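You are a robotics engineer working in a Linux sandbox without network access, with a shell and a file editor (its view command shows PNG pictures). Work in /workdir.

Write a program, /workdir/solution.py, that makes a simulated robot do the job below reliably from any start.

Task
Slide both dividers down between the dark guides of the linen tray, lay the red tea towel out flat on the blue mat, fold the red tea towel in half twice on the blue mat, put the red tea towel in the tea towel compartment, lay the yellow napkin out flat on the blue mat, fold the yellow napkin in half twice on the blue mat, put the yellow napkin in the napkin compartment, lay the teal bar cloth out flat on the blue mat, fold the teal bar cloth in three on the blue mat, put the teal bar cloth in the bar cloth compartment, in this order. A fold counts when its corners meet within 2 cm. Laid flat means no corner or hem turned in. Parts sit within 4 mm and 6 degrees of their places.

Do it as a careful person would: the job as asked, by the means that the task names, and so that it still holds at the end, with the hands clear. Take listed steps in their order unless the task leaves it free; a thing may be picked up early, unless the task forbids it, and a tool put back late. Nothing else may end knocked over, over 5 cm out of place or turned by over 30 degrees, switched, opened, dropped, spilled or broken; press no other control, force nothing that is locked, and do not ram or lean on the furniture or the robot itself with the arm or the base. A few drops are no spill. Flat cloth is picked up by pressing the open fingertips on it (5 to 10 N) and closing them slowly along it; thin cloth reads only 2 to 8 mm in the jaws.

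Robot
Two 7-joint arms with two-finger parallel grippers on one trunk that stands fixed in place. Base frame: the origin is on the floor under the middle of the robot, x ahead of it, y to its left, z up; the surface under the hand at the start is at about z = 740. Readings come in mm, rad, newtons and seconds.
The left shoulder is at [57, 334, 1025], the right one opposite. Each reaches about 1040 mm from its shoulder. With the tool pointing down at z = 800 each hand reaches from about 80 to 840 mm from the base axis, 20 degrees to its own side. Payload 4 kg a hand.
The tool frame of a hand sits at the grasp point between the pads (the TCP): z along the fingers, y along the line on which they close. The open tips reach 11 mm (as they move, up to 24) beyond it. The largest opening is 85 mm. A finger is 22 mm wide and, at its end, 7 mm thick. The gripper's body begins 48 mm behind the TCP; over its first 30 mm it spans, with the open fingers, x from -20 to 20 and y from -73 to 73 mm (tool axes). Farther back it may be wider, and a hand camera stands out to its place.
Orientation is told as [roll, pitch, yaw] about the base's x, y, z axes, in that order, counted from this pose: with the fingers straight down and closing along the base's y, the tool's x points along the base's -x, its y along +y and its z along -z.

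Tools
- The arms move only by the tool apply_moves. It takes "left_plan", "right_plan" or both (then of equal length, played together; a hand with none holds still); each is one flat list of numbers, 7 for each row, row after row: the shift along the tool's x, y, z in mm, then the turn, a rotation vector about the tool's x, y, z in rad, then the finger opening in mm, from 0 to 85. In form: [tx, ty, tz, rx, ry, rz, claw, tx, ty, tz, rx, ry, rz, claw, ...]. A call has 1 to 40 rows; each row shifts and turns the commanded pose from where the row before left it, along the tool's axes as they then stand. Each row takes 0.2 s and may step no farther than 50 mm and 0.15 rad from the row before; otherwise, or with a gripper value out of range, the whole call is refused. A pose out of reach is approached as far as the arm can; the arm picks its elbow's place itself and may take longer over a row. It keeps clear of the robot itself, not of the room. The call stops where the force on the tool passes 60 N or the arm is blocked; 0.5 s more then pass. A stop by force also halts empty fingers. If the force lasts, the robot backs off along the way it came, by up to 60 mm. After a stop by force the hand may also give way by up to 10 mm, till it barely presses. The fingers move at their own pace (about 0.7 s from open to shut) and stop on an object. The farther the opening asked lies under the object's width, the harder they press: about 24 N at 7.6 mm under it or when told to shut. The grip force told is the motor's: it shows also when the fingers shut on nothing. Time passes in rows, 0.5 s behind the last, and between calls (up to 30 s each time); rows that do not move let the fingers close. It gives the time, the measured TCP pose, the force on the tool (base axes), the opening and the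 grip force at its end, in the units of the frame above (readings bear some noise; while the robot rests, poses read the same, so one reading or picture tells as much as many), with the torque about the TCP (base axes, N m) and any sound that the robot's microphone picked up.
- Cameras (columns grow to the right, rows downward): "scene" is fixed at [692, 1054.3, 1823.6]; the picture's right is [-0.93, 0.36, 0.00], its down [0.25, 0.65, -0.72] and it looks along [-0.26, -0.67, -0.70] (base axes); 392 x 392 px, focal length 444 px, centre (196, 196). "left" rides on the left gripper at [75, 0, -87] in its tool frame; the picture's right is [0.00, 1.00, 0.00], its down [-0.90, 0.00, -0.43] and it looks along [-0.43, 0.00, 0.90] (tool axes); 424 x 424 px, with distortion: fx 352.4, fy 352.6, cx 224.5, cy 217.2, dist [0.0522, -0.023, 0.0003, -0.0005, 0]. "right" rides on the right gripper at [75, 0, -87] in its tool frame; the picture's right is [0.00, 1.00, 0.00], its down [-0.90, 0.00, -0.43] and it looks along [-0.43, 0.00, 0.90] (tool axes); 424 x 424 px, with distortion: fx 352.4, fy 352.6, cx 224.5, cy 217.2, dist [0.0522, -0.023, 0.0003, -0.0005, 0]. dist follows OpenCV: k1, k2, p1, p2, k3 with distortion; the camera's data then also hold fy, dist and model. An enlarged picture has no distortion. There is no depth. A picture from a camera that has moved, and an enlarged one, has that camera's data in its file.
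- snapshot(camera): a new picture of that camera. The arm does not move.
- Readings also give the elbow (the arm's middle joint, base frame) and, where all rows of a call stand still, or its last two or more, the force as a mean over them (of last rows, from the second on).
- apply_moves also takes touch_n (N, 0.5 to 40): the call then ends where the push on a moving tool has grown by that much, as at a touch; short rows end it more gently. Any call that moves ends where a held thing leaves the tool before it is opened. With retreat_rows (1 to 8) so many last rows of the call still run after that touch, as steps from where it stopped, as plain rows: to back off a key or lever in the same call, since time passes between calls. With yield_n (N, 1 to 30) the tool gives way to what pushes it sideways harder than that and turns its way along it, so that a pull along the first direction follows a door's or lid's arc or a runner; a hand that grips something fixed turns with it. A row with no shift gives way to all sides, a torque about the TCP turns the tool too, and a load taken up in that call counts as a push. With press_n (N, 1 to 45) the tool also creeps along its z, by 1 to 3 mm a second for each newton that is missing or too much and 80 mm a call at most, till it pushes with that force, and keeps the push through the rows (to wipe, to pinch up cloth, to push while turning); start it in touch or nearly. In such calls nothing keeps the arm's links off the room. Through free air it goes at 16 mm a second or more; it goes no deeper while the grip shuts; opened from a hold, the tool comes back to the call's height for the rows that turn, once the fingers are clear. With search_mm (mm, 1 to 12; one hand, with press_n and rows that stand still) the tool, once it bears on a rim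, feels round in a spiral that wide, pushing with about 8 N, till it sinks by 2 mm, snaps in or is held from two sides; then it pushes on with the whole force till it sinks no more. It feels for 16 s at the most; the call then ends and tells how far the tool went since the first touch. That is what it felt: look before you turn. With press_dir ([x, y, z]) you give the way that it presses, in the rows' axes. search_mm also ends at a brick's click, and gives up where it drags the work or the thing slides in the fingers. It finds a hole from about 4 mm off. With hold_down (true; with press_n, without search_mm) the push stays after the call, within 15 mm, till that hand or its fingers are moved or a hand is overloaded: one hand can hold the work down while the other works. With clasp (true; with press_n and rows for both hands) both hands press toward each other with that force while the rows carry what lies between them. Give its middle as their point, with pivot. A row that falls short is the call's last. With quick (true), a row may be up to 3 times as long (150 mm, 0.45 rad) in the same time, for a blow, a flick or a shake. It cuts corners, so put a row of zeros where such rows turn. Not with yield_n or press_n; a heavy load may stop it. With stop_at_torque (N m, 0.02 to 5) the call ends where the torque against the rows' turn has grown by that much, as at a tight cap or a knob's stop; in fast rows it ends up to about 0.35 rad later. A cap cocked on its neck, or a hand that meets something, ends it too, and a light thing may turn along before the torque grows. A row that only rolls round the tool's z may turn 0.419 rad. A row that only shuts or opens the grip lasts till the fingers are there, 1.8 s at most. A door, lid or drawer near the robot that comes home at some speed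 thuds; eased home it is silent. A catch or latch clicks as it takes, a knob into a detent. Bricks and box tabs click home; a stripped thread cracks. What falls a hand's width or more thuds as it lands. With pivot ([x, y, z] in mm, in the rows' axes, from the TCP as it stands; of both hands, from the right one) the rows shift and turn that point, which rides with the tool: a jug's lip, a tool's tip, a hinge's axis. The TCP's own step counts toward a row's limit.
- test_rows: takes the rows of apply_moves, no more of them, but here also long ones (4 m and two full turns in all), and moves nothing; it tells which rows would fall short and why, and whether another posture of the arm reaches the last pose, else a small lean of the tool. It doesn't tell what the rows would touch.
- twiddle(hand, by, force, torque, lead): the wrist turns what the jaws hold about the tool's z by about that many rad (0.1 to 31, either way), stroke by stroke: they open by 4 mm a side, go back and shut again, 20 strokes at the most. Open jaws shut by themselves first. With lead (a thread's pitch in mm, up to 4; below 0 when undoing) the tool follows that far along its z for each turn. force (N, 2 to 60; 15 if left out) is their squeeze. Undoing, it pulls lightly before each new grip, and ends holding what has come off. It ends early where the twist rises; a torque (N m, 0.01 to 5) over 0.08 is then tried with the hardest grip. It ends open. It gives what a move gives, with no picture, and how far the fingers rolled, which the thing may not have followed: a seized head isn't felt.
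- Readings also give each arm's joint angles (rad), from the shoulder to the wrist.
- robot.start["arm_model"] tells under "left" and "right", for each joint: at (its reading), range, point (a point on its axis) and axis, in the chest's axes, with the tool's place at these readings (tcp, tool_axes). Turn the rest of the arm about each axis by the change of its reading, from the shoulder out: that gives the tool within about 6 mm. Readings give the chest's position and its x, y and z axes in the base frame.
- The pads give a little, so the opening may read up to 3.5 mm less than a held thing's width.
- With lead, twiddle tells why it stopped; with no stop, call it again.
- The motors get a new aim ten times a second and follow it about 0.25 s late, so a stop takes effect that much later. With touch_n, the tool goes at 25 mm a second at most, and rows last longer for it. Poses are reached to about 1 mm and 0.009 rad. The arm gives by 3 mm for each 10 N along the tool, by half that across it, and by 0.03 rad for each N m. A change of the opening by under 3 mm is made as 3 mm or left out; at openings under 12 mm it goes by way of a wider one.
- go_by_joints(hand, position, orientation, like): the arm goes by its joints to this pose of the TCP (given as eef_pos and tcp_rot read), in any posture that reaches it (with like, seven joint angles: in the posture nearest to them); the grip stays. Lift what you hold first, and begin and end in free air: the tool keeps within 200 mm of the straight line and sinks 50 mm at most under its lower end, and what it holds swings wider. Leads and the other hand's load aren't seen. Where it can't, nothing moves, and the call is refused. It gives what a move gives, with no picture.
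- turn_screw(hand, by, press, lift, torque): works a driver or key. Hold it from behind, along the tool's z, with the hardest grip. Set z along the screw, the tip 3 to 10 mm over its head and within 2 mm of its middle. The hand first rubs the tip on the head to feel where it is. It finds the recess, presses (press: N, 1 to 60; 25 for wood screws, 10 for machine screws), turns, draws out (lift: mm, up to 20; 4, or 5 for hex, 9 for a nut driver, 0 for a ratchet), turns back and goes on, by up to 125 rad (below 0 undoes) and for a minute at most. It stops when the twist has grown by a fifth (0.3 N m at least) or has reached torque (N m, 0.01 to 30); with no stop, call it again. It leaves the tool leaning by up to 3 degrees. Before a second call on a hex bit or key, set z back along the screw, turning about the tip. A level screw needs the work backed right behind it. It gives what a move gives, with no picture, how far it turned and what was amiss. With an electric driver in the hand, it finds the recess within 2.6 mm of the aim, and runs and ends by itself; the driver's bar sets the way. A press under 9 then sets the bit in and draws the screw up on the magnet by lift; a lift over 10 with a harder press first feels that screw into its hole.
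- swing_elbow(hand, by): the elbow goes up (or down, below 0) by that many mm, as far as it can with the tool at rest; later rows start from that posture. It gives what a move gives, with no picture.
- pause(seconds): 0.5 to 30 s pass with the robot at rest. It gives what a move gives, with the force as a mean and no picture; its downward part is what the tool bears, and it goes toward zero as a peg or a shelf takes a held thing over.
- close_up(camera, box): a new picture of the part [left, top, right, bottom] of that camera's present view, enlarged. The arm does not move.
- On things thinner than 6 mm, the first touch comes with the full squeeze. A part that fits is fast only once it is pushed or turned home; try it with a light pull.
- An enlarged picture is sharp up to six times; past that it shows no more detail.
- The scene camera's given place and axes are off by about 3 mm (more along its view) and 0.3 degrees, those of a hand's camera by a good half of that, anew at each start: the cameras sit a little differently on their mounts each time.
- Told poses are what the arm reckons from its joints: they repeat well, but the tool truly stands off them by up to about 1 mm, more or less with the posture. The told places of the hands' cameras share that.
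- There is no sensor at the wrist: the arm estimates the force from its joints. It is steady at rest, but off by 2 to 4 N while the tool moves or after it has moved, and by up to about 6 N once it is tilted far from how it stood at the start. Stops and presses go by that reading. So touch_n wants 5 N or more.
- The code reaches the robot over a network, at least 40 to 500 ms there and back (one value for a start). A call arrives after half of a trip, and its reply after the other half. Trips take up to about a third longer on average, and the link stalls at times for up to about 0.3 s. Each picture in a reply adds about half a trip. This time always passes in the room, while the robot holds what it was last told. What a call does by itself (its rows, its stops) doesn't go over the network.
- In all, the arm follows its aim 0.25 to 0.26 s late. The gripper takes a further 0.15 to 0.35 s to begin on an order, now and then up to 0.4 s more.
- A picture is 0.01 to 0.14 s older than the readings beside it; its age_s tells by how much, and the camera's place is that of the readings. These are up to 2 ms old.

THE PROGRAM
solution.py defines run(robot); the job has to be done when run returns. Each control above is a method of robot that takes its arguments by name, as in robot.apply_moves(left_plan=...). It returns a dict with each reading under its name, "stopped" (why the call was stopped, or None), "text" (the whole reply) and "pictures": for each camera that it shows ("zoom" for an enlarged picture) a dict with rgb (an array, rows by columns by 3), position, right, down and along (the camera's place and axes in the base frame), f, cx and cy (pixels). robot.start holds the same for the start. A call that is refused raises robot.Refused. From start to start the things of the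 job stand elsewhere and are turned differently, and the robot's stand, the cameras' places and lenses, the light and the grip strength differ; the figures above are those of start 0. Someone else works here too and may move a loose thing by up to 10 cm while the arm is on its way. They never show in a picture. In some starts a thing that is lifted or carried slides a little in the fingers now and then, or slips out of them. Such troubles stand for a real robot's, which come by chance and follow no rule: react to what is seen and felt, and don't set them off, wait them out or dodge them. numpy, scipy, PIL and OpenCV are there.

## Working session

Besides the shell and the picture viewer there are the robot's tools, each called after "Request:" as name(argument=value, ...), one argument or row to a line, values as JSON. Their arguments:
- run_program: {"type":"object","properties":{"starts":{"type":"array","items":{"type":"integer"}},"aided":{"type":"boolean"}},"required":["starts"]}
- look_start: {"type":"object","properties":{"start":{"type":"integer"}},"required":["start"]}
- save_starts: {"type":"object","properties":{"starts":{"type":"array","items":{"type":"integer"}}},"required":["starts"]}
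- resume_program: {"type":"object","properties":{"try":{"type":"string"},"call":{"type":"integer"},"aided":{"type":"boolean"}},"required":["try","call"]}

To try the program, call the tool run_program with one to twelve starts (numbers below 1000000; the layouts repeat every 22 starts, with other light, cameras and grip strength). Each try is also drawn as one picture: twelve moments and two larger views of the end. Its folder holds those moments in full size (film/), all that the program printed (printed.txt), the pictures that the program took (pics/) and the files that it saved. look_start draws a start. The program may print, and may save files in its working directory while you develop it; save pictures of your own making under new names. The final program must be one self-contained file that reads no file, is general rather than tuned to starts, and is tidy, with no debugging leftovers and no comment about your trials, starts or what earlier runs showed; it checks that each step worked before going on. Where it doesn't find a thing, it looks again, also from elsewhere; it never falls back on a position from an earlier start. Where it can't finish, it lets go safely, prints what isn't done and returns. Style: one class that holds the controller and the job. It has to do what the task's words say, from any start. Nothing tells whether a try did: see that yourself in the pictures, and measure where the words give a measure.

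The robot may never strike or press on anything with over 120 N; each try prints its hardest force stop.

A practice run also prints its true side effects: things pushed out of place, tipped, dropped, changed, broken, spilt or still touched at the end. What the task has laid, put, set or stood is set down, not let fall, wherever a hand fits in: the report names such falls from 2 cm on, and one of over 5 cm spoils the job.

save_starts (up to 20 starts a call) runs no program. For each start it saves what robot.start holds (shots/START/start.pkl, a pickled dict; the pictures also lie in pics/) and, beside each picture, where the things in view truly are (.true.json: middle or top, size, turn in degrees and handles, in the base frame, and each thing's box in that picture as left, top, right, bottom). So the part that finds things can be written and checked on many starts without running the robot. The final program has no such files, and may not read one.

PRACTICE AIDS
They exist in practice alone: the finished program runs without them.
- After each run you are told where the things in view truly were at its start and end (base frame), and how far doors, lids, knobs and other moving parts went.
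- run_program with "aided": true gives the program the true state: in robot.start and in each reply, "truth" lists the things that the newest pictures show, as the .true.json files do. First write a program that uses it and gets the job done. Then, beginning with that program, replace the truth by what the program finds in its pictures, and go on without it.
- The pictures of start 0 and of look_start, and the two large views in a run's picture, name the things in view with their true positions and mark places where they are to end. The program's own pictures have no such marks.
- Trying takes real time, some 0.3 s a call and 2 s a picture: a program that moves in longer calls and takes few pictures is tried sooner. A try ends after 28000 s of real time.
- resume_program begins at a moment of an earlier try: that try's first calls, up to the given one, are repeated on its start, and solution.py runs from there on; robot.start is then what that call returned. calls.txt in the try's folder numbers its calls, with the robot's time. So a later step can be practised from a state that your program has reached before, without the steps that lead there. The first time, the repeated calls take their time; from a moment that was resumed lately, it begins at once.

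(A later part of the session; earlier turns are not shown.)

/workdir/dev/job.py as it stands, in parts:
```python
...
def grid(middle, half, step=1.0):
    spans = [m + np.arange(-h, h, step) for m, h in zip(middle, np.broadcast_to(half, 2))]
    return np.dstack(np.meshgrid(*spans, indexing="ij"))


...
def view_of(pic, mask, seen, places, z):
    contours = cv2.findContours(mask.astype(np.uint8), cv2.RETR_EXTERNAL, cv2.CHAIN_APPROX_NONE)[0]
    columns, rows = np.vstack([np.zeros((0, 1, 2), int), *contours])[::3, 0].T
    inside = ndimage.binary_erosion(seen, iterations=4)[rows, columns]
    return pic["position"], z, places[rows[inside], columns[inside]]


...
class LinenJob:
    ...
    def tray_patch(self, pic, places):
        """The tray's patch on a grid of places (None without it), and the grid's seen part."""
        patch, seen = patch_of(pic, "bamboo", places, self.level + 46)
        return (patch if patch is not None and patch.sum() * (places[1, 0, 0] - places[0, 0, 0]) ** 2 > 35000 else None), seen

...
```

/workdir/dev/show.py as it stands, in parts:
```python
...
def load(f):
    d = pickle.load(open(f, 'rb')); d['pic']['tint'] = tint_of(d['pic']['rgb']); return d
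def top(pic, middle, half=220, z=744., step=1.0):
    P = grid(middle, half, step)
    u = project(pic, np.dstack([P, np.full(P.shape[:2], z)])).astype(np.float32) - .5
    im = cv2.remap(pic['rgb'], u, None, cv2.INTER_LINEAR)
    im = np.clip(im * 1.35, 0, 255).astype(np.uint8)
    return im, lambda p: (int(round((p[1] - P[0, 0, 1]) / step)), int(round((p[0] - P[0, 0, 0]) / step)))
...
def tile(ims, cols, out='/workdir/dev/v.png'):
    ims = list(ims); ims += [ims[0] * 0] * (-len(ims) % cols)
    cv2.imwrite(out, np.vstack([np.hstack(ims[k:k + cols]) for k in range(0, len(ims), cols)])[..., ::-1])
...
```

Request:
run_program(
  starts=[2,6,10,4,1],
  aided=true,
)

```text
start 2: the program ran to its end; ended at 75 s after 34 calls; force stops 0; side effects: none; picture: runs/029_start2/film.png
truly, at the start (base frame, mm): bamboo divider middle [711.0, -56.0, 766.0], turned -65.0 degrees; bamboo divider middle [757.0, -36.0, 766.0], turned -65.0 degrees; red tea towel middle [654.0, 419.0, 755.0], its own corners [[726.0, 487.0, 741.0], [770.0, 435.0, 741.0], [736.0, 329.0, 741.0], [550.0, 465.0, 743.0]], 25% lying open; blue mat top [440.0, 10.0, 742.0], turned -90.0 degrees; tea towel compartment top [676.0, -410.0, 748.0], turned -90.0 degrees; yellow napkin middle [379.0, 402.0, 758.0], its own corners [[377.0, 485.0, 741.0], [338.0, 364.0, 742.0], [397.0, 299.0, 754.0], [420.0, 491.0, 741.0]], 28% lying open; napkin compartment top [495.0, -410.0, 748.0], turned -90.0 degrees; teal bar cloth middle [728.0, 152.0, 765.0], its own corners [[793.0, 160.0, 744.0], [719.0, 97.0, 745.0], [790.0, 155.0, 766.0], [673.0, 250.0, 743.0]], 24% lying open; bar cloth compartment top [344.0, -410.0, 748.0], turned -90.0 degrees; bamboo linen tray middle [525.0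, -410.0, 764.0], turned -90.0 degrees; divider rest middle [734.0, -46.0, 750.0], turned -65.0 degrees
truly, at the end (base frame, mm): bamboo divider middle [711.0, -56.0, 766.0], turned -65.0 degrees; bamboo divider middle [757.0, -36.0, 766.0], turned -65.0 degrees; red tea towel middle [654.0, 419.0, 755.0], its own corners [[726.0, 487.0, 741.0], [770.0, 435.0, 741.0], [736.0, 329.0, 741.0], [550.0, 465.0, 743.0]], 25% lying open; blue mat top [440.0, 10.0, 742.0], turned -90.0 degrees; tea towel compartment top [676.0, -410.0, 748.0], turned -90.0 degrees; yellow napkin middle [379.0, 402.0, 758.0], its own corners [[377.0, 485.0, 741.0], [338.0, 364.0, 742.0], [397.0, 299.0, 754.0], [420.0, 491.0, 741.0]], 28% lying open; napkin compartment top [495.0, -410.0, 748.0], turned -90.0 degrees; teal bar cloth middle [728.0, 152.0, 765.0], its own corners [[793.0, 160.0, 744.0], [719.0, 97.0, 745.0], [790.0, 155.0, 766.0], [673.0, 250.0, 743.0]], 24% lying open; bar cloth compartment top [344.0, -410.0, 748.0], turned -90.0 degrees; divider rest middle [734.0, -46.0, 750.0], turned -65.0 degrees
EXC TypeError("can't multiply sequence by non-int of type 'numpy.bool'")

start 6: the program ran to its end; ended at 317 s after 124 calls; force stops 0; side effects: none; picture: runs/029_start6/film.png
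truly, at the start (base frame, mm): bamboo divider middle [695.0, 100.0, 766.0], turned -96.0 degrees; bamboo divider middle [745.0, 95.0, 766.0], turned -96.0 degrees; red tea towel middle [673.0, 631.0, 757.0], its own corners [[758.0, 675.0, 741.0], [796.0, 627.0, 741.0], [730.0, 548.0, 741.0], [534.0, 645.0, 741.0]], 26% lying open; blue mat top [440.0, 210.0, 742.0], turned -90.0 degrees; tea towel compartment top [676.0, -210.0, 748.0], turned -90.0 degrees; yellow napkin middle [354.0, 641.0, 756.0], its own corners [[327.0, 733.0, 741.0], [307.0, 609.0, 742.0], [457.0, 544.0, 741.0], [392.0, 754.0, 743.0]], 37% lying open; napkin compartment top [495.0, -210.0, 748.0], turned -90.0 degrees; teal bar cloth middle [753.0, 364.0, 764.0], its own corners [[821.0, 357.0, 744.0], [735.0, 313.0, 745.0], [816.0, 349.0, 772.0], [729.0, 476.0, 743.0]], 26% lying open; bar cloth compartment top [344.0, -210.0, 748.0], turned -90.0 degrees; bamboo linen tray middle [525.0, -210.0, 764.0], turned -90.0 degrees
truly, at the end (base frame, mm): bamboo divider middle [695.0, 100.0, 766.0], turned -96.0 degrees; bamboo divider middle [745.0, 95.0, 766.0], turned -96.0 degrees; red tea towel middle [673.0, 631.0, 757.0], its own corners [[758.0, 675.0, 741.0], [796.0, 627.0, 741.0], [730.0, 548.0, 741.0], [534.0, 645.0, 741.0]], 26% lying open; blue mat top [440.0, 210.0, 742.0], turned -90.0 degrees; tea towel compartment top [676.0, -210.0, 748.0], turned -90.0 degrees; yellow napkin middle [354.0, 641.0, 756.0], its own corners [[327.0, 733.0, 741.0], [307.0, 609.0, 742.0], [457.0, 544.0, 741.0], [392.0, 754.0, 743.0]], 37% lying open; napkin compartment top [495.0, -210.0, 748.0], turned -90.0 degrees; teal bar cloth middle [753.0, 364.0, 764.0], its own corners [[821.0,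 357.0, 744.0], [735.0, 313.0, 745.0], [816.0, 349.0, 772.0], [729.0, 476.0, 743.0]], 26% lying open; bar cloth compartment top [344.0, -210.0, 748.0], turned -90.0 degrees; bamboo linen tray middle [525.0, -210.0, 764.0], turned -90.0 degrees
EXC Stuck('the linen tray is not to be seen')

start 10: the program ran to its end; ended at 140 s after 65 calls; force stops 0; side effects: none; picture: runs/029_start10/film.png
truly, at the start (base frame, mm): bamboo divider middle [738.0, -247.0, 766.0], turned -92.0 degrees; bamboo divider middle [788.0, -248.0, 766.0], turned -92.0 degrees; red tea towel middle [638.0, 249.0, 757.0], its own corners [[732.0, 296.0, 741.0], [762.0, 239.0, 745.0], [671.0, 126.0, 741.0], [484.0, 271.0, 745.0]], 26% lying open; blue mat top [490.0, -140.0, 742.0], turned -90.0 degrees; tea towel compartment top [726.0, -560.0, 748.0], turned -90.0 degrees; yellow napkin middle [391.0, 241.0, 755.0], its own corners [[360.0, 334.0, 741.0], [354.0, 203.0, 741.0], [439.0, 118.0, 741.0], [437.0, 353.0, 741.0]], 36% lying open; napkin compartment top [545.0, -560.0, 748.0], turned -90.0 degrees; teal bar cloth middle [782.0, 27.0, 763.0], its own corners [[840.0, 48.0, 743.0], [773.0, -30.0, 743.0], [847.0, 23.0, 754.0], [742.0, 139.0, 746.0]], 26% lying open; bar cloth compartment top [394.0, -560.0, 748.0], turned -90.0 degrees; divider rest middle [763.0, -247.0, 750.0], turned -92.0 degrees; bamboo linen tray middle [575.0, -560.0, 764.0], turned -90.0 degrees
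truly, at the end (base frame, mm): bamboo divider middle [738.0, -247.0, 766.0], turned -92.0 degrees; bamboo divider middle [788.0, -248.0, 766.0], turned -92.0 degrees; red tea towel middle [638.0, 249.0, 757.0], its own corners [[732.0, 296.0, 741.0], [762.0, 239.0, 745.0], [671.0, 126.0, 741.0], [484.0, 271.0, 745.0]], 26% lying open; blue mat top [490.0, -140.0, 742.0], turned -90.0 degrees; tea towel compartment top [726.0, -560.0, 748.0], turned -90.0 degrees; yellow napkin middle [391.0, 241.0, 755.0], its own corners [[360.0, 334.0, 741.0], [354.0, 203.0, 741.0], [439.0, 118.0, 741.0], [437.0, 353.0, 741.0]], 36% lying open; napkin compartment top [545.0, -560.0, 748.0], turned -90.0 degrees; teal bar cloth middle [782.0, 27.0, 763.0], its own corners [[840.0, 48.0, 743.0], [773.0, -30.0, 743.0], [847.0, 23.0, 754.0], [742.0, 139.0, 746.0]], 26% lying open; bar cloth compartment top [394.0, -560.0, 748.0], turned -90.0 degrees; divider rest middle [763.0, -247.0, 750.0], turned -92.0 degrees; bamboo linen tray middle [575.0, -560.0, 764.0], turned -90.0 degrees
EXC TypeError("can't multiply sequence by non-int of type 'numpy.bool'")

start 4: the program ran to its end; ended at 78 s after 34 calls; force stops 0; side effects: none; picture: runs/029_start4/film.png
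truly, at the start (base frame, mm): bamboo divider middle [699.0, -155.0, 766.0], turned -109.0 degrees; bamboo divider middle [747.0, -171.0, 766.0], turned -109.0 degrees; red tea towel middle [635.0, 327.0, 758.0], its own corners [[724.0, 353.0, 741.0], [736.0, 281.0, 741.0], [690.0, 246.0, 743.0], [520.0, 373.0, 741.0]], 23% lying open; blue mat top [440.0, -90.0, 742.0], turned -90.0 degrees; tea towel compartment top [676.0, -510.0, 748.0], turned -90.0 degrees; yellow napkin middle [360.0, 354.0, 754.0], its own corners [[301.0, 429.0, 741.0], [333.0, 314.0, 742.0], [389.0, 319.0, 777.0], [365.0, 485.0, 741.0]], 38% lying open; napkin compartment top [495.0, -510.0, 748.0], turned -90.0 degrees; teal bar cloth middle [730.0, 55.0, 764.0], its own corners [[795.0, 49.0, 744.0], [712.0, 0.0, 745.0], [790.0, 42.0, 764.0], [703.0, 166.0, 744.0]], 25% lying open; bar cloth compartment top [344.0, -510.0, 748.0], turned -90.0 degrees; bamboo linen tray middle [525.0, -510.0, 764.0], turned -90.0 degrees; divider rest middle [723.0, -163.0, 750.0], turned -109.0 degrees
truly, at the end (base frame, mm): bamboo divider middle [699.0, -155.0, 766.0], turned -109.0 degrees; bamboo divider middle [747.0, -171.0, 766.0], turned -109.0 degrees; red tea towel middle [635.0, 327.0, 758.0], its own corners [[724.0, 353.0, 741.0], [736.0, 281.0, 741.0], [690.0, 246.0, 743.0], [520.0, 373.0, 741.0]], 23% lying open; blue mat top [440.0, -90.0, 742.0], turned -90.0 degrees; tea towel compartment top [676.0, -510.0, 748.0], turned -90.0 degrees; yellow napkin middle [360.0, 354.0, 754.0], its own corners [[301.0, 429.0, 741.0], [333.0, 314.0, 742.0], [389.0, 319.0, 777.0], [365.0, 485.0, 741.0]], 38% lying open; napkin compartment top [495.0, -510.0, 748.0], turned -90.0 degrees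; teal bar cloth middle [730.0, 55.0, 764.0], its own corners [[795.0, 49.0, 744.0], [712.0, 0.0, 745.0], [790.0, 42.0, 764.0], [703.0, 166.0, 744.0]], 25% lying open; bar cloth compartment top [344.0, -510.0, 748.0], turned -90.0 degrees; divider rest middle [723.0, -163.0, 750.0], turned -109.0 degrees; bamboo linen tray middle [525.0, -510.0, 764.0], turned -90.0 degrees
EXC TypeError("can't multiply sequence by non-int of type 'numpy.bool'")

start 1: the program ran to its end; ended at 75 s after 34 calls; force stops 0; side effects: none; picture: runs/029_start1/film.png
truly, at the start (base frame, mm): bamboo divider middle [743.0, -114.0, 766.0], turned -101.0 degrees; bamboo divider middle [792.0, -124.0, 766.0], turned -101.0 degrees; red tea towel middle [656.0, 362.0, 758.0], its own corners [[732.0, 419.0, 741.0], [763.0, 350.0, 741.0], [724.0, 280.0, 741.0], [620.0, 453.0, 742.0]], 23% lying open; blue mat top [490.0, -40.0, 742.0], turned -90.0 degrees; tea towel compartment top [726.0, -460.0, 748.0], turned -90.0 degrees; yellow napkin middle [430.0, 330.0, 755.0], its own corners [[402.0, 426.0, 741.0], [385.0, 292.0, 743.0], [434.0, 267.0, 758.0], [477.0, 432.0, 741.0]], 33% lying open; napkin compartment top [545.0, -460.0, 748.0], turned -90.0 degrees; teal bar cloth middle [764.0, 107.0, 762.0], its own corners [[835.0, 109.0, 744.0], [753.0, 18.0, 746.0], [820.0, 66.0, 760.0], [694.0, 223.0, 746.0]], 27% lying open; bar cloth compartment top [394.0, -460.0, 748.0], turned -90.0 degrees; divider rest middle [768.0, -119.0, 750.0], turned -101.0 degrees; bamboo linen tray middle [575.0, -460.0, 764.0], turned -90.0 degrees
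truly, at the end (base frame, mm): bamboo divider middle [743.0, -114.0, 766.0], turned -101.0 degrees; bamboo divider middle [792.0, -124.0, 766.0], turned -101.0 degrees; red tea towel middle [656.0, 362.0, 758.0], its own corners [[732.0, 419.0, 741.0], [763.0, 350.0, 741.0], [724.0, 280.0, 741.0], [620.0, 453.0, 742.0]], 23% lying open; blue mat top [490.0, -40.0, 742.0], turned -90.0 degrees; tea towel compartment top [726.0, -460.0, 748.0], turned -90.0 degrees; yellow napkin middle [430.0, 330.0, 755.0], its own corners [[402.0, 426.0, 741.0], [385.0, 292.0, 743.0], [434.0, 267.0, 758.0], [477.0, 432.0, 741.0]], 33% lying open; teal bar cloth middle [764.0, 107.0, 762.0], its own corners [[835.0, 109.0, 744.0], [753.0, 18.0, 746.0], [820.0, 66.0, 760.0], [694.0, 223.0, 746.0]], 27% lying open; divider rest middle [768.0, -119.0, 750.0], turned -101.0 degrees; bamboo linen tray middle [575.0, -460.0, 764.0], turned -90.0 degrees
EXC TypeError("can't multiply sequence by non-int of type 'numpy.bool'")
```

```bash
cd /workdir; for d in runs/029*; do echo $d; grep -E "RES|\] <|EXC|Error|REFUS" $d/log.txt | grep -v "moved False" | tr -s ' ' | cut -c1-200 ; done
```

```text
runs/029_start1
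[ 24 60 55] < tray_at [ 574.03 -460.51 764. 6.28 0. 0. ]
[ 34 75 71] < dividers_in [[ 743.2 -115.33 766. 1.37 0. 0. ], [ 792.38 -124.28 766. 1.38 0. 0. ]]
[ 34 75 71] EXC Traceback (most recent call last):
TypeError: can't multiply sequence by non-int of type 'numpy.bool'
runs/029_start10
[ 33 82 75] < tray_at [ 574.4 -559.89 764. -0. 0. 0. ]
[ 36 88 82] < tray_has_moved True
[ 41 98 93] < tray_at [ 573.82 -560.34 764. 6.28 0. 0. ]
[ 57 125 125] < dividers_in []
[ 65 139 141] < dividers_in [[ 788.46 -249.9 766. 1.54 0. 0. ], [ 738.35 -244.83 766. 1.53 0. 0. ]]
[ 65 139 141] EXC Traceback (most recent call last):
TypeError: can't multiply sequence by non-int of type 'numpy.bool'
runs/029_start2
[ 24 61 56] < tray_at [ 524.54 -408.32 764. 6.28 0. 0. ]
[ 34 74 71] < dividers_in [[711.26 -55.77 766. 2. 0. 0. ], [756.37 -33.65 766. 2. 0. 0. ]]
[ 34 74 72] EXC Traceback (most recent call last):
TypeError: can't multiply sequence by non-int of type 'numpy.bool'
runs/029_start4
[ 24 62 55] < tray_at [ 527.07 -511.37 764. 0. 0. 0. ]
[ 34 76 71] < dividers_in [[ 747.33 -171.1 766. 1.26 0. 0. ], [ 699.75 -154.95 766. 1.26 0. 0. ]]
[ 34 76 71] EXC Traceback (most recent call last):
TypeError: can't multiply sequence by non-int of type 'numpy.bool'
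runs/029_start6
[124 317 350] EXC Traceback (most recent call last):
```

```bash
cd /workdir; head -40 runs/029_start6/log.txt | tail -18 | tr -s ' ' | cut -c1-170; cat > /tmp/t3.py <<'P'
import sys,time; sys.path.insert(0,'/workdir/dev')
from show import *
class R: start={}
ims=[]
c=LinenJob(R)
for f,m in [(f,(525,-210)) for f in sorted(glob.glob('/workdir/runs/029_start6/shot*_tray_at.pkl'))[:2]]+[(f,(575,-560)) for f in sorted(glob.glob('/workdir/runs/029_start10/shot*_tray_has_moved.pkl'))[:1]+sorted(glob.glob('/workdir/runs/029_start10/shot*_.pkl'))[:2]]:
    d=load(f); P=grid(m,400,3.); p,seen=c.tray_patch(d['pic'],P); im,px=top(d['pic'],np.array(m),400,788.,3.)
    if p is not None:
        for q in view_of(d['pic'],p,seen,P,788)[2]: cv2.circle(im,px(q),0,(0,255,0))
    ims.append(im)
tile(ims,5)
P
python3 /tmp/t3.py
```

```text
[ 43 102 99] . apply 24 l[ 620 190 1096] w85.2 F[0.4 0.4 2. ] r[ 526 -151 1168] w85.2 F[-0.1 -0.6 0.5]
[ 45 108 105] . apply 24 l[ 620 190 1096] w85.2 F[0.5 0.5 1.6] r[ 526 -71 1166] w85.2 F[-0.8 -0.3 -1.3]
[ 47 111 109] . apply 9 l[ 618 580 1096] w85.2 F[ 1. -0.3 0.4] r[ 526 -71 1166] w85.2 F[ 1. -0.6 -2.1]
[ 49 117 114] . apply 24 l[ 618 580 1097] w85.2 F[1.3 0.7 0.2] r[ 621 -230 1096] w85.2 F[ 0.8 -0.3 -0.6]
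[ 50 117 115] > tray_at [ 584.86 -200.41]
[ 51 118 116] . apply 2 l[ 618 580 1097] w85.2 F[-0.1 -0.1 1.4] r[ 584 -240 1166] w85.2 F[-0.2 -1.3 -1.4]
[ 53 124 121] . apply 24 l[ 618 580 1097] w85.2 F[0.1 0.3 1.6] r[ 585 -160 1167] w85.2 F[-0.4 -0.5 -1.7]
[ 55 130 126] . apply 24 l[ 618 580 1097] w85.2 F[0.6 1.3 1.1] r[ 539 -151 1166] w85.2 F[ 0.3 -0.5 0. ]
[ 57 136 131] . apply 24 l[ 618 580 1097] w85.2 F[0.4 1.5 1. ] r[ 540 -71 1166] w85.2 F[ 1.1 -0.9 -1.3]
[ 59 142 136] . apply 24 l[ 618 580 1097] w85.2 F[0.8 0.5 1.7] r[ 525 -253 1167] w85.2 F[ 1.3 -1.4 -0.5]
[ 61 149 142] . apply 24 l[ 618 580 1097] w85.2 F[0.6 0.5 1.7] r[ 524 -171 1166] w85.2 F[ 0.2 -2.9 -2.8]
[ 63 151 144] . apply 5 l[ 620 370 1096] w85.2 F[1.4 2.2 1.7] r[ 524 -171 1167] w85.2 F[ 1.1 -3.1 -2.3]
[ 64 151 145] > tray_at [594.61 -41.89]
[ 65 157 150] . apply 24 l[ 620 370 1097] w85.2 F[0.4 1. 2.4] r[ 592 -83 1167] w85.2 F[-0.3 -2.5 0.1]
[ 67 163 155] . apply 24 l[ 620 370 1097] w85.2 F[0.8 0.7 1.9] r[ 590 -4 1164] w85.2 F[ 0.7 -0.3 0. ]
[ 69 169 160] . apply 24 l[ 620 370 1097] w85.2 F[2. 1.2 0.9] r[ 522 -253 1167] w85.2 F[ 0.2 -2.1 -0.4]
[ 71 175 167] . apply 24 l[ 620 370 1097] w85.2 F[1.5 0.7 0.9] r[ 524 -172 1167] w85.2 F[ 0.3 -1.5 -0.8]
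[ 73 181 175] . apply 24 l[ 620 370 1097] w85.2 F[1.4 1.1 0.9] r[ 528 -151 1167] w85.2 F[ 0. -0.8 -0.2]
```

View /workdir/dev/v.png

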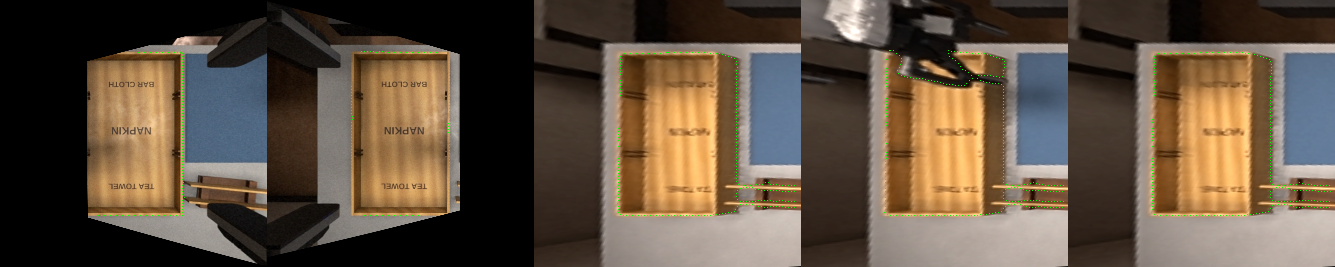

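```bash
cd /workdir; ls; cat dev/build.sh; wc -l dev/*.py; cat dev/p1_head.py
```

```text
dev
pics
runs
shots
solution.py
start0
#!/bin/bash
cd /workdir/dev && cat p[0-9]_*.py > job.py && python3 -c "import job"
   128 dev/base.py
    10 dev/corners.py
   128 dev/dbg.py
    17 dev/fit_true.py
  1236 dev/job.py
   655 dev/job_v1.py
   373 dev/p1_head.py
   295 dev/p2_core.py
   258 dev/p3_tray.py
   271 dev/p4_cloth.py
    39 dev/p5_fold.py
     4 dev/peeks.py
     6 dev/rows.py
    18 dev/sheet.py
    32 dev/show.py
    94 dev/vis.py
  3564 total
"""Fit the dividers into the linen tray, then spread, fold and put away three cloths.

Lengths are in mm and angles in rad, in the base frame.  A pose is the vector
[x, y, z, yaw, lean_x, lean_y]: the place of the shut fingertips, the turn about the vertical
(not wrapped, as the wrist cannot pass its stop) and the way in which the wrist leans over.
"""
import itertools

import cv2
import numpy as np
from scipy import ndimage, optimize
from scipy.spatial.transform import Rotation

HANDS = ("left", "right")
SIDE = {"left": 1, "right": -1}
OTHER = {"left": "right", "right": "left"}
SHOULDER = {"left": np.array([58., 334., 1025.]), "right": np.array([58., -334., 1025.])}
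UPPER_ARM, FOREARM, HAND = 421.0, 314.0, 334.0
REACH = (270.0, 715.0)      # shoulder to wrist, with a margin
TIP = 24.5                  # shut fingertips beyond the TCP
DOWN = np.diag([-1., 1., -1.])
OUTWARD = 1.5 * np.pi       # yaw (times SIDE) with the camera on the hand's own side
# Balls that cover a hand: x, y, z from the fingertips along the tool's axes, and the radius.
HAND_BALLS = np.array([[0, 24, -10, 14], [0, -24, -10, 14], [0, 36, -50, 20], [0, -36, -50, 20], [0, 40, -85, 28],
                       [0, -40, -85, 28], [0, 0, -120, 55], [62, 0, -130, 35], [40, 20, -190, 38], [40, -20, -190, 38],
                       [0, 0, -190, 52], [0, 0, -255, 50], [0, 0, -HAND, 55]], float)
ARM_RADII = np.r_[HAND_BALLS[:, 3], [55.] * 4]

MAT_SIZE = np.array([360., 480.])
MAT_TINT = np.array([-0.27, 0.245])
TRAY = np.array([493., 296., 48.])
DIVIDER = np.array([277., 6., 40.])
SLOTS = (60.5, -120.5)      # along the tray, from its middle
CLOTHS = {
    "red": dict(name="red tea towel", size=(412., 273.), compartment=151.),
    "yellow": dict(name="yellow napkin", size=(275., 275.), compartment=-30.),
    "teal": dict(name="teal bar cloth", size=(247., 247.), compartment=-181.),
}


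class Stuck(Exception):
    """A step could not be done."""


# ---------------------------------------------------------------------- geometry

def unit(v):
    v = np.asarray(v, float)
    return v / max(np.linalg.norm(v), 1e-9)


def cross(a, b):
    return a[..., 0] * b[..., 1] - a[..., 1] * b[..., 0]


def normal(v):
    return np.array([-v[1], v[0]])


def heading(angle):
    return np.array([np.cos(angle), np.sin(angle)])


def bearing(v):
    return np.arctan2(v[1], v[0])


def wrapped(angle, period=2 * np.pi):
    return (angle + period / 2) % period - period / 2


def pose_at(xy, z, yaw, lean=(0., 0.)):
    return np.array([xy[0], xy[1], z, yaw, lean[0], lean[1]], float)


def at_height(pose, z):
    return pose_at(pose, z, pose[3], pose[4:])


def shifted(pose, by):
    return pose + np.r_[by, np.zeros(6 - len(by))]


def axes_of(pose):
    c, s = np.cos(pose[3]), np.sin(pose[3])
    return cv2.Rodrigues(np.array([-pose[5], pose[4], 0.]))[0] @ np.array([[-c, -s, 0], [-s, c, 0], [0, 0, -1.]])


def wrist_of(hand, pose):
    """The wrist's place as seen from the shoulder."""
    return pose[:3] - HAND * axes_of(pose)[:, 2] - SHOULDER[hand]


def wrist_room(hand, pose):
    """How far the hand may still turn before the last joint meets its stop."""
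    turn = SIDE[hand] * (pose[3] - bearing(wrist_of(hand, pose)))
    return min(turn, 2 * np.pi - turn)


def yaws_across(hand, xy, across):
    """The yaws at which a hand's fingers close along a direction, the one with most room first."""
    middle = bearing(np.asarray(xy) - SHOULDER[hand][:2]) + SIDE[hand] * np.pi
    best = middle + wrapped(bearing(across) - np.pi / 2 - middle, np.pi)
    return best, best - np.copysign(np.pi, best - middle)


def arm_of(hand, pose):
    """The middles of the balls that cover an arm, and by how many mm the pose overtaxes it."""
    axes = axes_of(pose)
    balls = pose[:3] + HAND_BALLS[:, :3] @ axes.T
    span = np.linalg.norm(balls[-1] - SHOULDER[hand])
    toward = (balls[-1] - SHOULDER[hand]) / span
    along = min((span ** 2 + UPPER_ARM ** 2 - FOREARM ** 2) / (2 * span), UPPER_ARM)
    elbow = SHOULDER[hand] + along * toward + np.sqrt(UPPER_ARM ** 2 - along ** 2) * unit([0, 0, 1] - toward[2] * toward)
    bend = np.arccos(np.clip(unit(balls[-1] - elbow) @ axes[:, 2], -1, 1))
    forearm = balls[-1] + np.outer([0.25, 0.5, 0.75, 1], elbow - balls[-1])
    return np.vstack([balls, forearm]), [REACH[0] - span, span - REACH[1], 200 * (bend - 1.92)]


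def gap_between(first, second):
    return (np.linalg.norm(first[:, None] - second, axis=2) - ARM_RADII[:, None] - ARM_RADII).min()


def faults(poses, gap=12.0):
    """By how many mm poses are out of reach, or bring the two arms too close together."""
    arms = [arm_of(hand, pose) for hand, pose in poses.items()]
    excess = [value for _, strains in arms for value in strains]
    if len(arms) == 2:
        excess.append(gap - gap_between(arms[0][0], arms[1][0]))
    return np.maximum(excess, 0)


def tip_rise(opening):
    """How far the fingertips draw back as they open."""
    return 57 * (1 - np.sqrt(1 - (opening / 114 - 0.1) ** 2))


def eased(poses, rocking=1.0):
    """The poses, leaning as little as frees them of faults, and the cost of it (inf if nothing does).

    `rocking` weighs a lean that lifts one fingertip above the other."""
    def leaning(x):
        return {hand: pose + np.r_[0, 0, 0, 0, a * heading(pose[3]) + b / rocking * normal(heading(pose[3]))]
                for (hand, pose), (a, b) in zip(poses.items(), x.reshape(-1, 2))}

    x = np.zeros(2 * len(poses))
    if faults(poses).max() > 0:
        x = optimize.least_squares(lambda x: np.r_[x, faults(leaning(x)) / 2], x, max_nfev=25, xtol=1e-3, ftol=1e-3).x
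    leant = leaning(x)
    room = min(wrist_room(hand, pose) for hand, pose in leant.items())
    if faults(leant).max() > 4 or room < 0.05 or np.abs(x).max() > (0.42 if rocking > 10 else 0.9):
        return leant, np.inf
    return leant, x @ x + max(0, 0.4 - room)


def eased_way(stations):
    """Ease each (poses, rocking) of a way; gives the poses and the summed cost."""
    way, total = [], 0.0
    for poses, rocking in stations:
        poses, cost = eased(poses, rocking)
        way.append(poses)
        total += cost * (4 if rocking > 10 else 1)
        if total == np.inf:
            break
    return way, total


def best_way(drafts, tries=4):
    """Of drafts (stations, price), the eased way that costs least, and its cost."""
    rough = [price + sum(faults(poses).sum() for poses, _ in stations[::2] + stations[-1:]) / 400 for stations, price in drafts]
    best = None, np.inf
    for index in np.argsort(rough):
        stations, price = drafts[index]
        if tries and price < best[1] - 0.05 and min(wrist_room(h, p) for poses, _ in stations for h, p in poses.items()) > 0:
            way, cost = eased_way(stations)
            best = min(best, (way, cost + price), key=lambda option: option[1])
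            tries -= 1
    return best


# ---------------------------------------------------------------------- pictures

def project(pic, points):
    """Pixels of points in the base frame."""
    d = np.asarray(points, float) - pic["position"]
    depth = np.maximum(d @ pic["along"], 1.0)
    x, y = d @ pic["right"] / depth, d @ pic["down"] / depth
    if "dist" in pic:
        k1, k2, p1, p2, k3 = pic["dist"]
        r2 = np.minimum(x * x + y * y, 1.5)
        gain = 1 + r2 * (k1 + r2 * (k2 + r2 * k3))
        x, y = x * gain + 2 * p1 * x * y + p2 * (r2 + 2 * x * x), y * gain + p1 * (r2 + 2 * y * y) + 2 * p2 * x * y
    return np.stack([pic["cx"] + pic["f"] * x, pic["cy"] + pic.get("fy", pic["f"]) * y], -1)


def sample(pic, xy, z):
    """Tint and brightness at a 2-D array of places on a level, and where these are in view."""
    pixels = project(pic, np.dstack([xy, np.broadcast_to(z, xy.shape[:2])])).astype(np.float32) - 0.5
    seen = cv2.remap(pic["clear"], pixels, None, cv2.INTER_NEAREST) > 0
    return cv2.remap(pic["tint"], pixels, None, cv2.INTER_LINEAR), seen


def grid(middle, half, step=1.0):
    spans = [m + np.arange(-h, h, step) for m, h in zip(middle, np.broadcast_to(half, 2))]
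    return np.dstack(np.meshgrid(*spans, indexing="ij"))


def tint_of(rgb):
    """Log red/green and log blue/green, counted from the table's grey, and log brightness."""
    level = np.log(cv2.GaussianBlur(rgb.astype(np.float32), (0, 0), 0.7) + 4)
    tint = level[..., [0, 2]] - level[..., 1:2]
    lit = tint[level[..., 1] > np.log(35)]
    grey = np.array([0.07, -0.06])
    for spread in (0.13, 0.06, 0.04):
        near = np.concatenate([t[np.abs(t - grey).max(1) < spread] for t in (lit, lit - MAT_TINT)])
        if len(near) > 500:
            grey = np.median(near, 0)
    return np.dstack([tint - grey, level[..., 1]]).astype(np.float32)


def colour_masks(tint, colour):
    """Where a colour may be, and where it surely is."""
    red, blue = tint[..., 0], tint[..., 1]
    if colour == "blue":
        near = np.abs(tint[..., :2] - MAT_TINT).max(-1)
        return near < 0.12, near < 0.05
    if colour == "bamboo":
        maybe = (blue < -0.22) & (red < -0.85 * blue) & (red > -0.33 * blue)
        return maybe, maybe & (blue > -0.7)
    if colour == "teal":
        return (red < -0.2) & (blue < 0.02 - 0.25 * red) & (blue > -0.2), (red < -0.45) & (np.abs(blue) < 0.15)
    if colour == "yellow":
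        return (blue < -0.2) & (red > 0.02) & (red < -0.75 * blue), (blue < -0.8) & (red < -0.4 * blue) & (red > 0)
    maybe = (blue > -0.16 - 0.15 * red) & (blue < -0.045 + 0.35 * np.maximum(red - 0.03, 0)) & (red > -0.02)
    return maybe, (red > 0.6) & (blue > -0.25)


def main_part(mask, votes):
    """The joined part of a mask that holds most of the votes, with its holes filled."""
    labels, count = ndimage.label(mask)
    return ndimage.binary_fill_holes(labels == 1 + np.bincount(labels[votes], minlength=count + 2)[1:].argmax())


def patch_of(pic, colour, places, z):
    """The main patch of a colour on a grid of places (None without one), and the grid's seen part."""
    tint, seen = sample(pic, places, z)
    maybe, sure = colour_masks(tint, colour)
    step = places[1, 0, 0] - places[0, 0, 0]
    kernel = np.ones((3, 3), np.uint8)
    sure &= seen
    maybe &= seen & (cv2.distanceTransform((~sure).astype(np.uint8), cv2.DIST_L2, 3) * step < 24)
    maybe = cv2.morphologyEx(cv2.morphologyEx(maybe.astype(np.uint8), cv2.MORPH_OPEN, kernel), cv2.MORPH_CLOSE, kernel)
    patch = main_part(maybe, sure)
    return (patch if (patch & sure).sum() * step ** 2 > 300 else None), seen


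def outline_of(mask, places):
    """A patch's outline, anticlockwise, at steps of 1 mm."""
    contour = max(cv2.findContours(mask.astype(np.uint8), cv2.RETR_EXTERNAL, cv2.CHAIN_APPROX_NONE)[0], key=len)[:, 0]
    points = ndimage.gaussian_filter1d(places[contour[:, 1], contour[:, 0]], 1.0, axis=0, mode="wrap")
    if cross(points, np.roll(points, -1, 0)).sum() < 0:
        points = points[::-1]
    points = np.vstack([points, points[:1]])
    run = np.r_[0, np.cumsum(np.linalg.norm(np.diff(points, axis=0), axis=1))]
    steps = np.arange(0, run[-1], 1.0)
    return np.c_[np.interp(steps, run, points[:, 0]), np.interp(steps, run, points[:, 1])]


def corners_of(outline):
    """The outline's pointed places, each with its angle and the smooth runs that leave it."""
    count = len(outline)
    before, after = outline - np.roll(outline, 10, 0), np.roll(outline, -10, 0) - outline
    turn = np.arctan2(cross(before, after), (before * after).sum(1))
    corners = []
    for index in np.flatnonzero((turn > 0.6) & (turn == ndimage.maximum_filter1d(turn, 21, mode="wrap"))):
        lines, runs = [], []
        for way in (1, -1):
            edge = outline[(index + way * np.arange(max(40, min(400, count // 2)))) % count]
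            middle = edge[4:22].mean(0)
            along = np.linalg.svd(edge[4:22] - middle)[2][0]
            lines.append((middle, along * np.sign(along @ (edge[21] - edge[4]))))
            course = np.unwrap(bearing((edge[14:] - edge[4:-10]).T))
            kinks = np.flatnonzero((np.abs(course[10:] - course[:-10]) > 0.4) | (np.abs(course[10:] - course[5]) > 0.6))
            runs.append(kinks[0] + 19 if len(kinks) else len(edge))
        (first, ahead), (second, back) = lines
        angle = np.arctan2(cross(ahead, back), ahead @ back)
        if not 0.3 < angle < 2.6:
            continue
        tip = first + ahead * cross(second - first, back) / cross(ahead, back)
        gap = np.linalg.norm(outline[(index + np.arange(-6, 7)) % count] - tip, axis=1).min()
        corners.append(dict(index=index, tip=tip if gap < 4 else outline[index], angle=angle, gap=gap,
                            inward=unit(ahead + back), runs=runs, height=None))
    return corners


def lifted(pic, xy, z, height):
    """The place at another height on the line of sight to a place."""
    eye = pic["position"]
    return eye[:2] + (xy - eye[:2]) * (eye[2] - height) / (eye[2] - z)


def quad_of(outline):
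    """The four corners, anticlockwise, of the straight-sided figure that fits an outline, and the worst misfit."""
    quad = cv2.boxPoints(cv2.minAreaRect(outline.astype(np.float32))).astype(float)
    if cross(quad[1] - quad[0], quad[2] - quad[1]) < 0:
        quad = quad[::-1]
    for _ in range(2):
        sides = np.roll(quad, -1, 0) - quad
        off = np.array([cross(unit(side), outline - start) for start, side in zip(quad, sides)])
        lines = []
        for k in range(4):
            points = outline[np.abs(off).argmin(0) == k]
            if len(points) < 10:
                return quad, np.inf
            lines.append(cv2.fitLine(points.astype(np.float32), cv2.DIST_L1, 0, 0.01, 0.01).ravel().astype(float))
        quad = np.array([a[2:] + a[:2] * cross(b[2:] - a[2:], b[:2]) / cross(a[:2], b[:2])
                         for a, b in zip(np.roll(lines, 1, 0), lines)])
    return quad, np.abs(off).min(0).max()


# A box is the vector [x, y, z, yaw, pitch, roll].  A view is a camera's place, a level, and the
# points on that level behind the outline of what the camera sees of bamboo.

def box_axes(box):
    return Rotation.from_euler("ZYX", box[3:]).as_matrix()


def box_corners(box, size):
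    return box[:3] + np.array(list(itertools.product((-0.5, 0.5), repeat=3))) * size @ box_axes(box).T


def footprint(box, size):
    return cv2.convexHull(box_corners(box, size)[:, :2].astype(np.float32))[:, 0].astype(float)


def off_box(views, box, size):
    """How far each point of the views lies outside a box's outline."""
    corners, distances = box_corners(box, size), []
    for eye, z, points in views:
        shadow = eye[:2] + (corners[:, :2] - eye[:2]) * (eye[2] - z) / (eye[2] - corners[:, 2:])
        hull = shadow[cv2.convexHull(shadow.astype(np.float32), returnPoints=False)[:, 0]]
        out = -normal((np.roll(hull, -1, 0) - hull).T)
        out /= np.linalg.norm(out, axis=0)
        distances.append((points @ out - (hull * out.T).sum(1)).max(1))
    return np.concatenate(distances)


def fit_box(views, box, size, free, scales):
    """The box that fits the views best when its `free` entries may change, with ever less regard for strays."""
    box, units = box.copy(), np.array([1, 1, 1, 0.007, 0.007, 0.05])[free]

    def misfit(x):
        trial = box.copy()
        trial[free] += x * units
        return np.r_[off_box(views, trial, size), 0.05 * x]

    for scale in scales:
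        box[free] += units * optimize.least_squares(misfit, np.zeros(len(free)), loss="arctan", f_scale=scale, max_nfev=15, ftol=1e-4).x
    return box


def view_of(pic, mask, seen, places, z):
    contours = cv2.findContours(mask.astype(np.uint8), cv2.RETR_EXTERNAL, cv2.CHAIN_APPROX_NONE)[0]
    columns, rows = np.vstack([np.zeros((0, 1, 2), int), *contours])[::3, 0].T
    inside = ndimage.binary_erosion(seen, iterations=4)[rows, columns]
    return pic["position"], z, places[rows[inside], columns[inside]]


def without(views, dropped):
    parts = np.split(dropped, np.cumsum([len(points) for _, _, points in views])[:-1])
    return [(eye, z, points[~part]) for (eye, z, points), part in zip(views, parts)]
```

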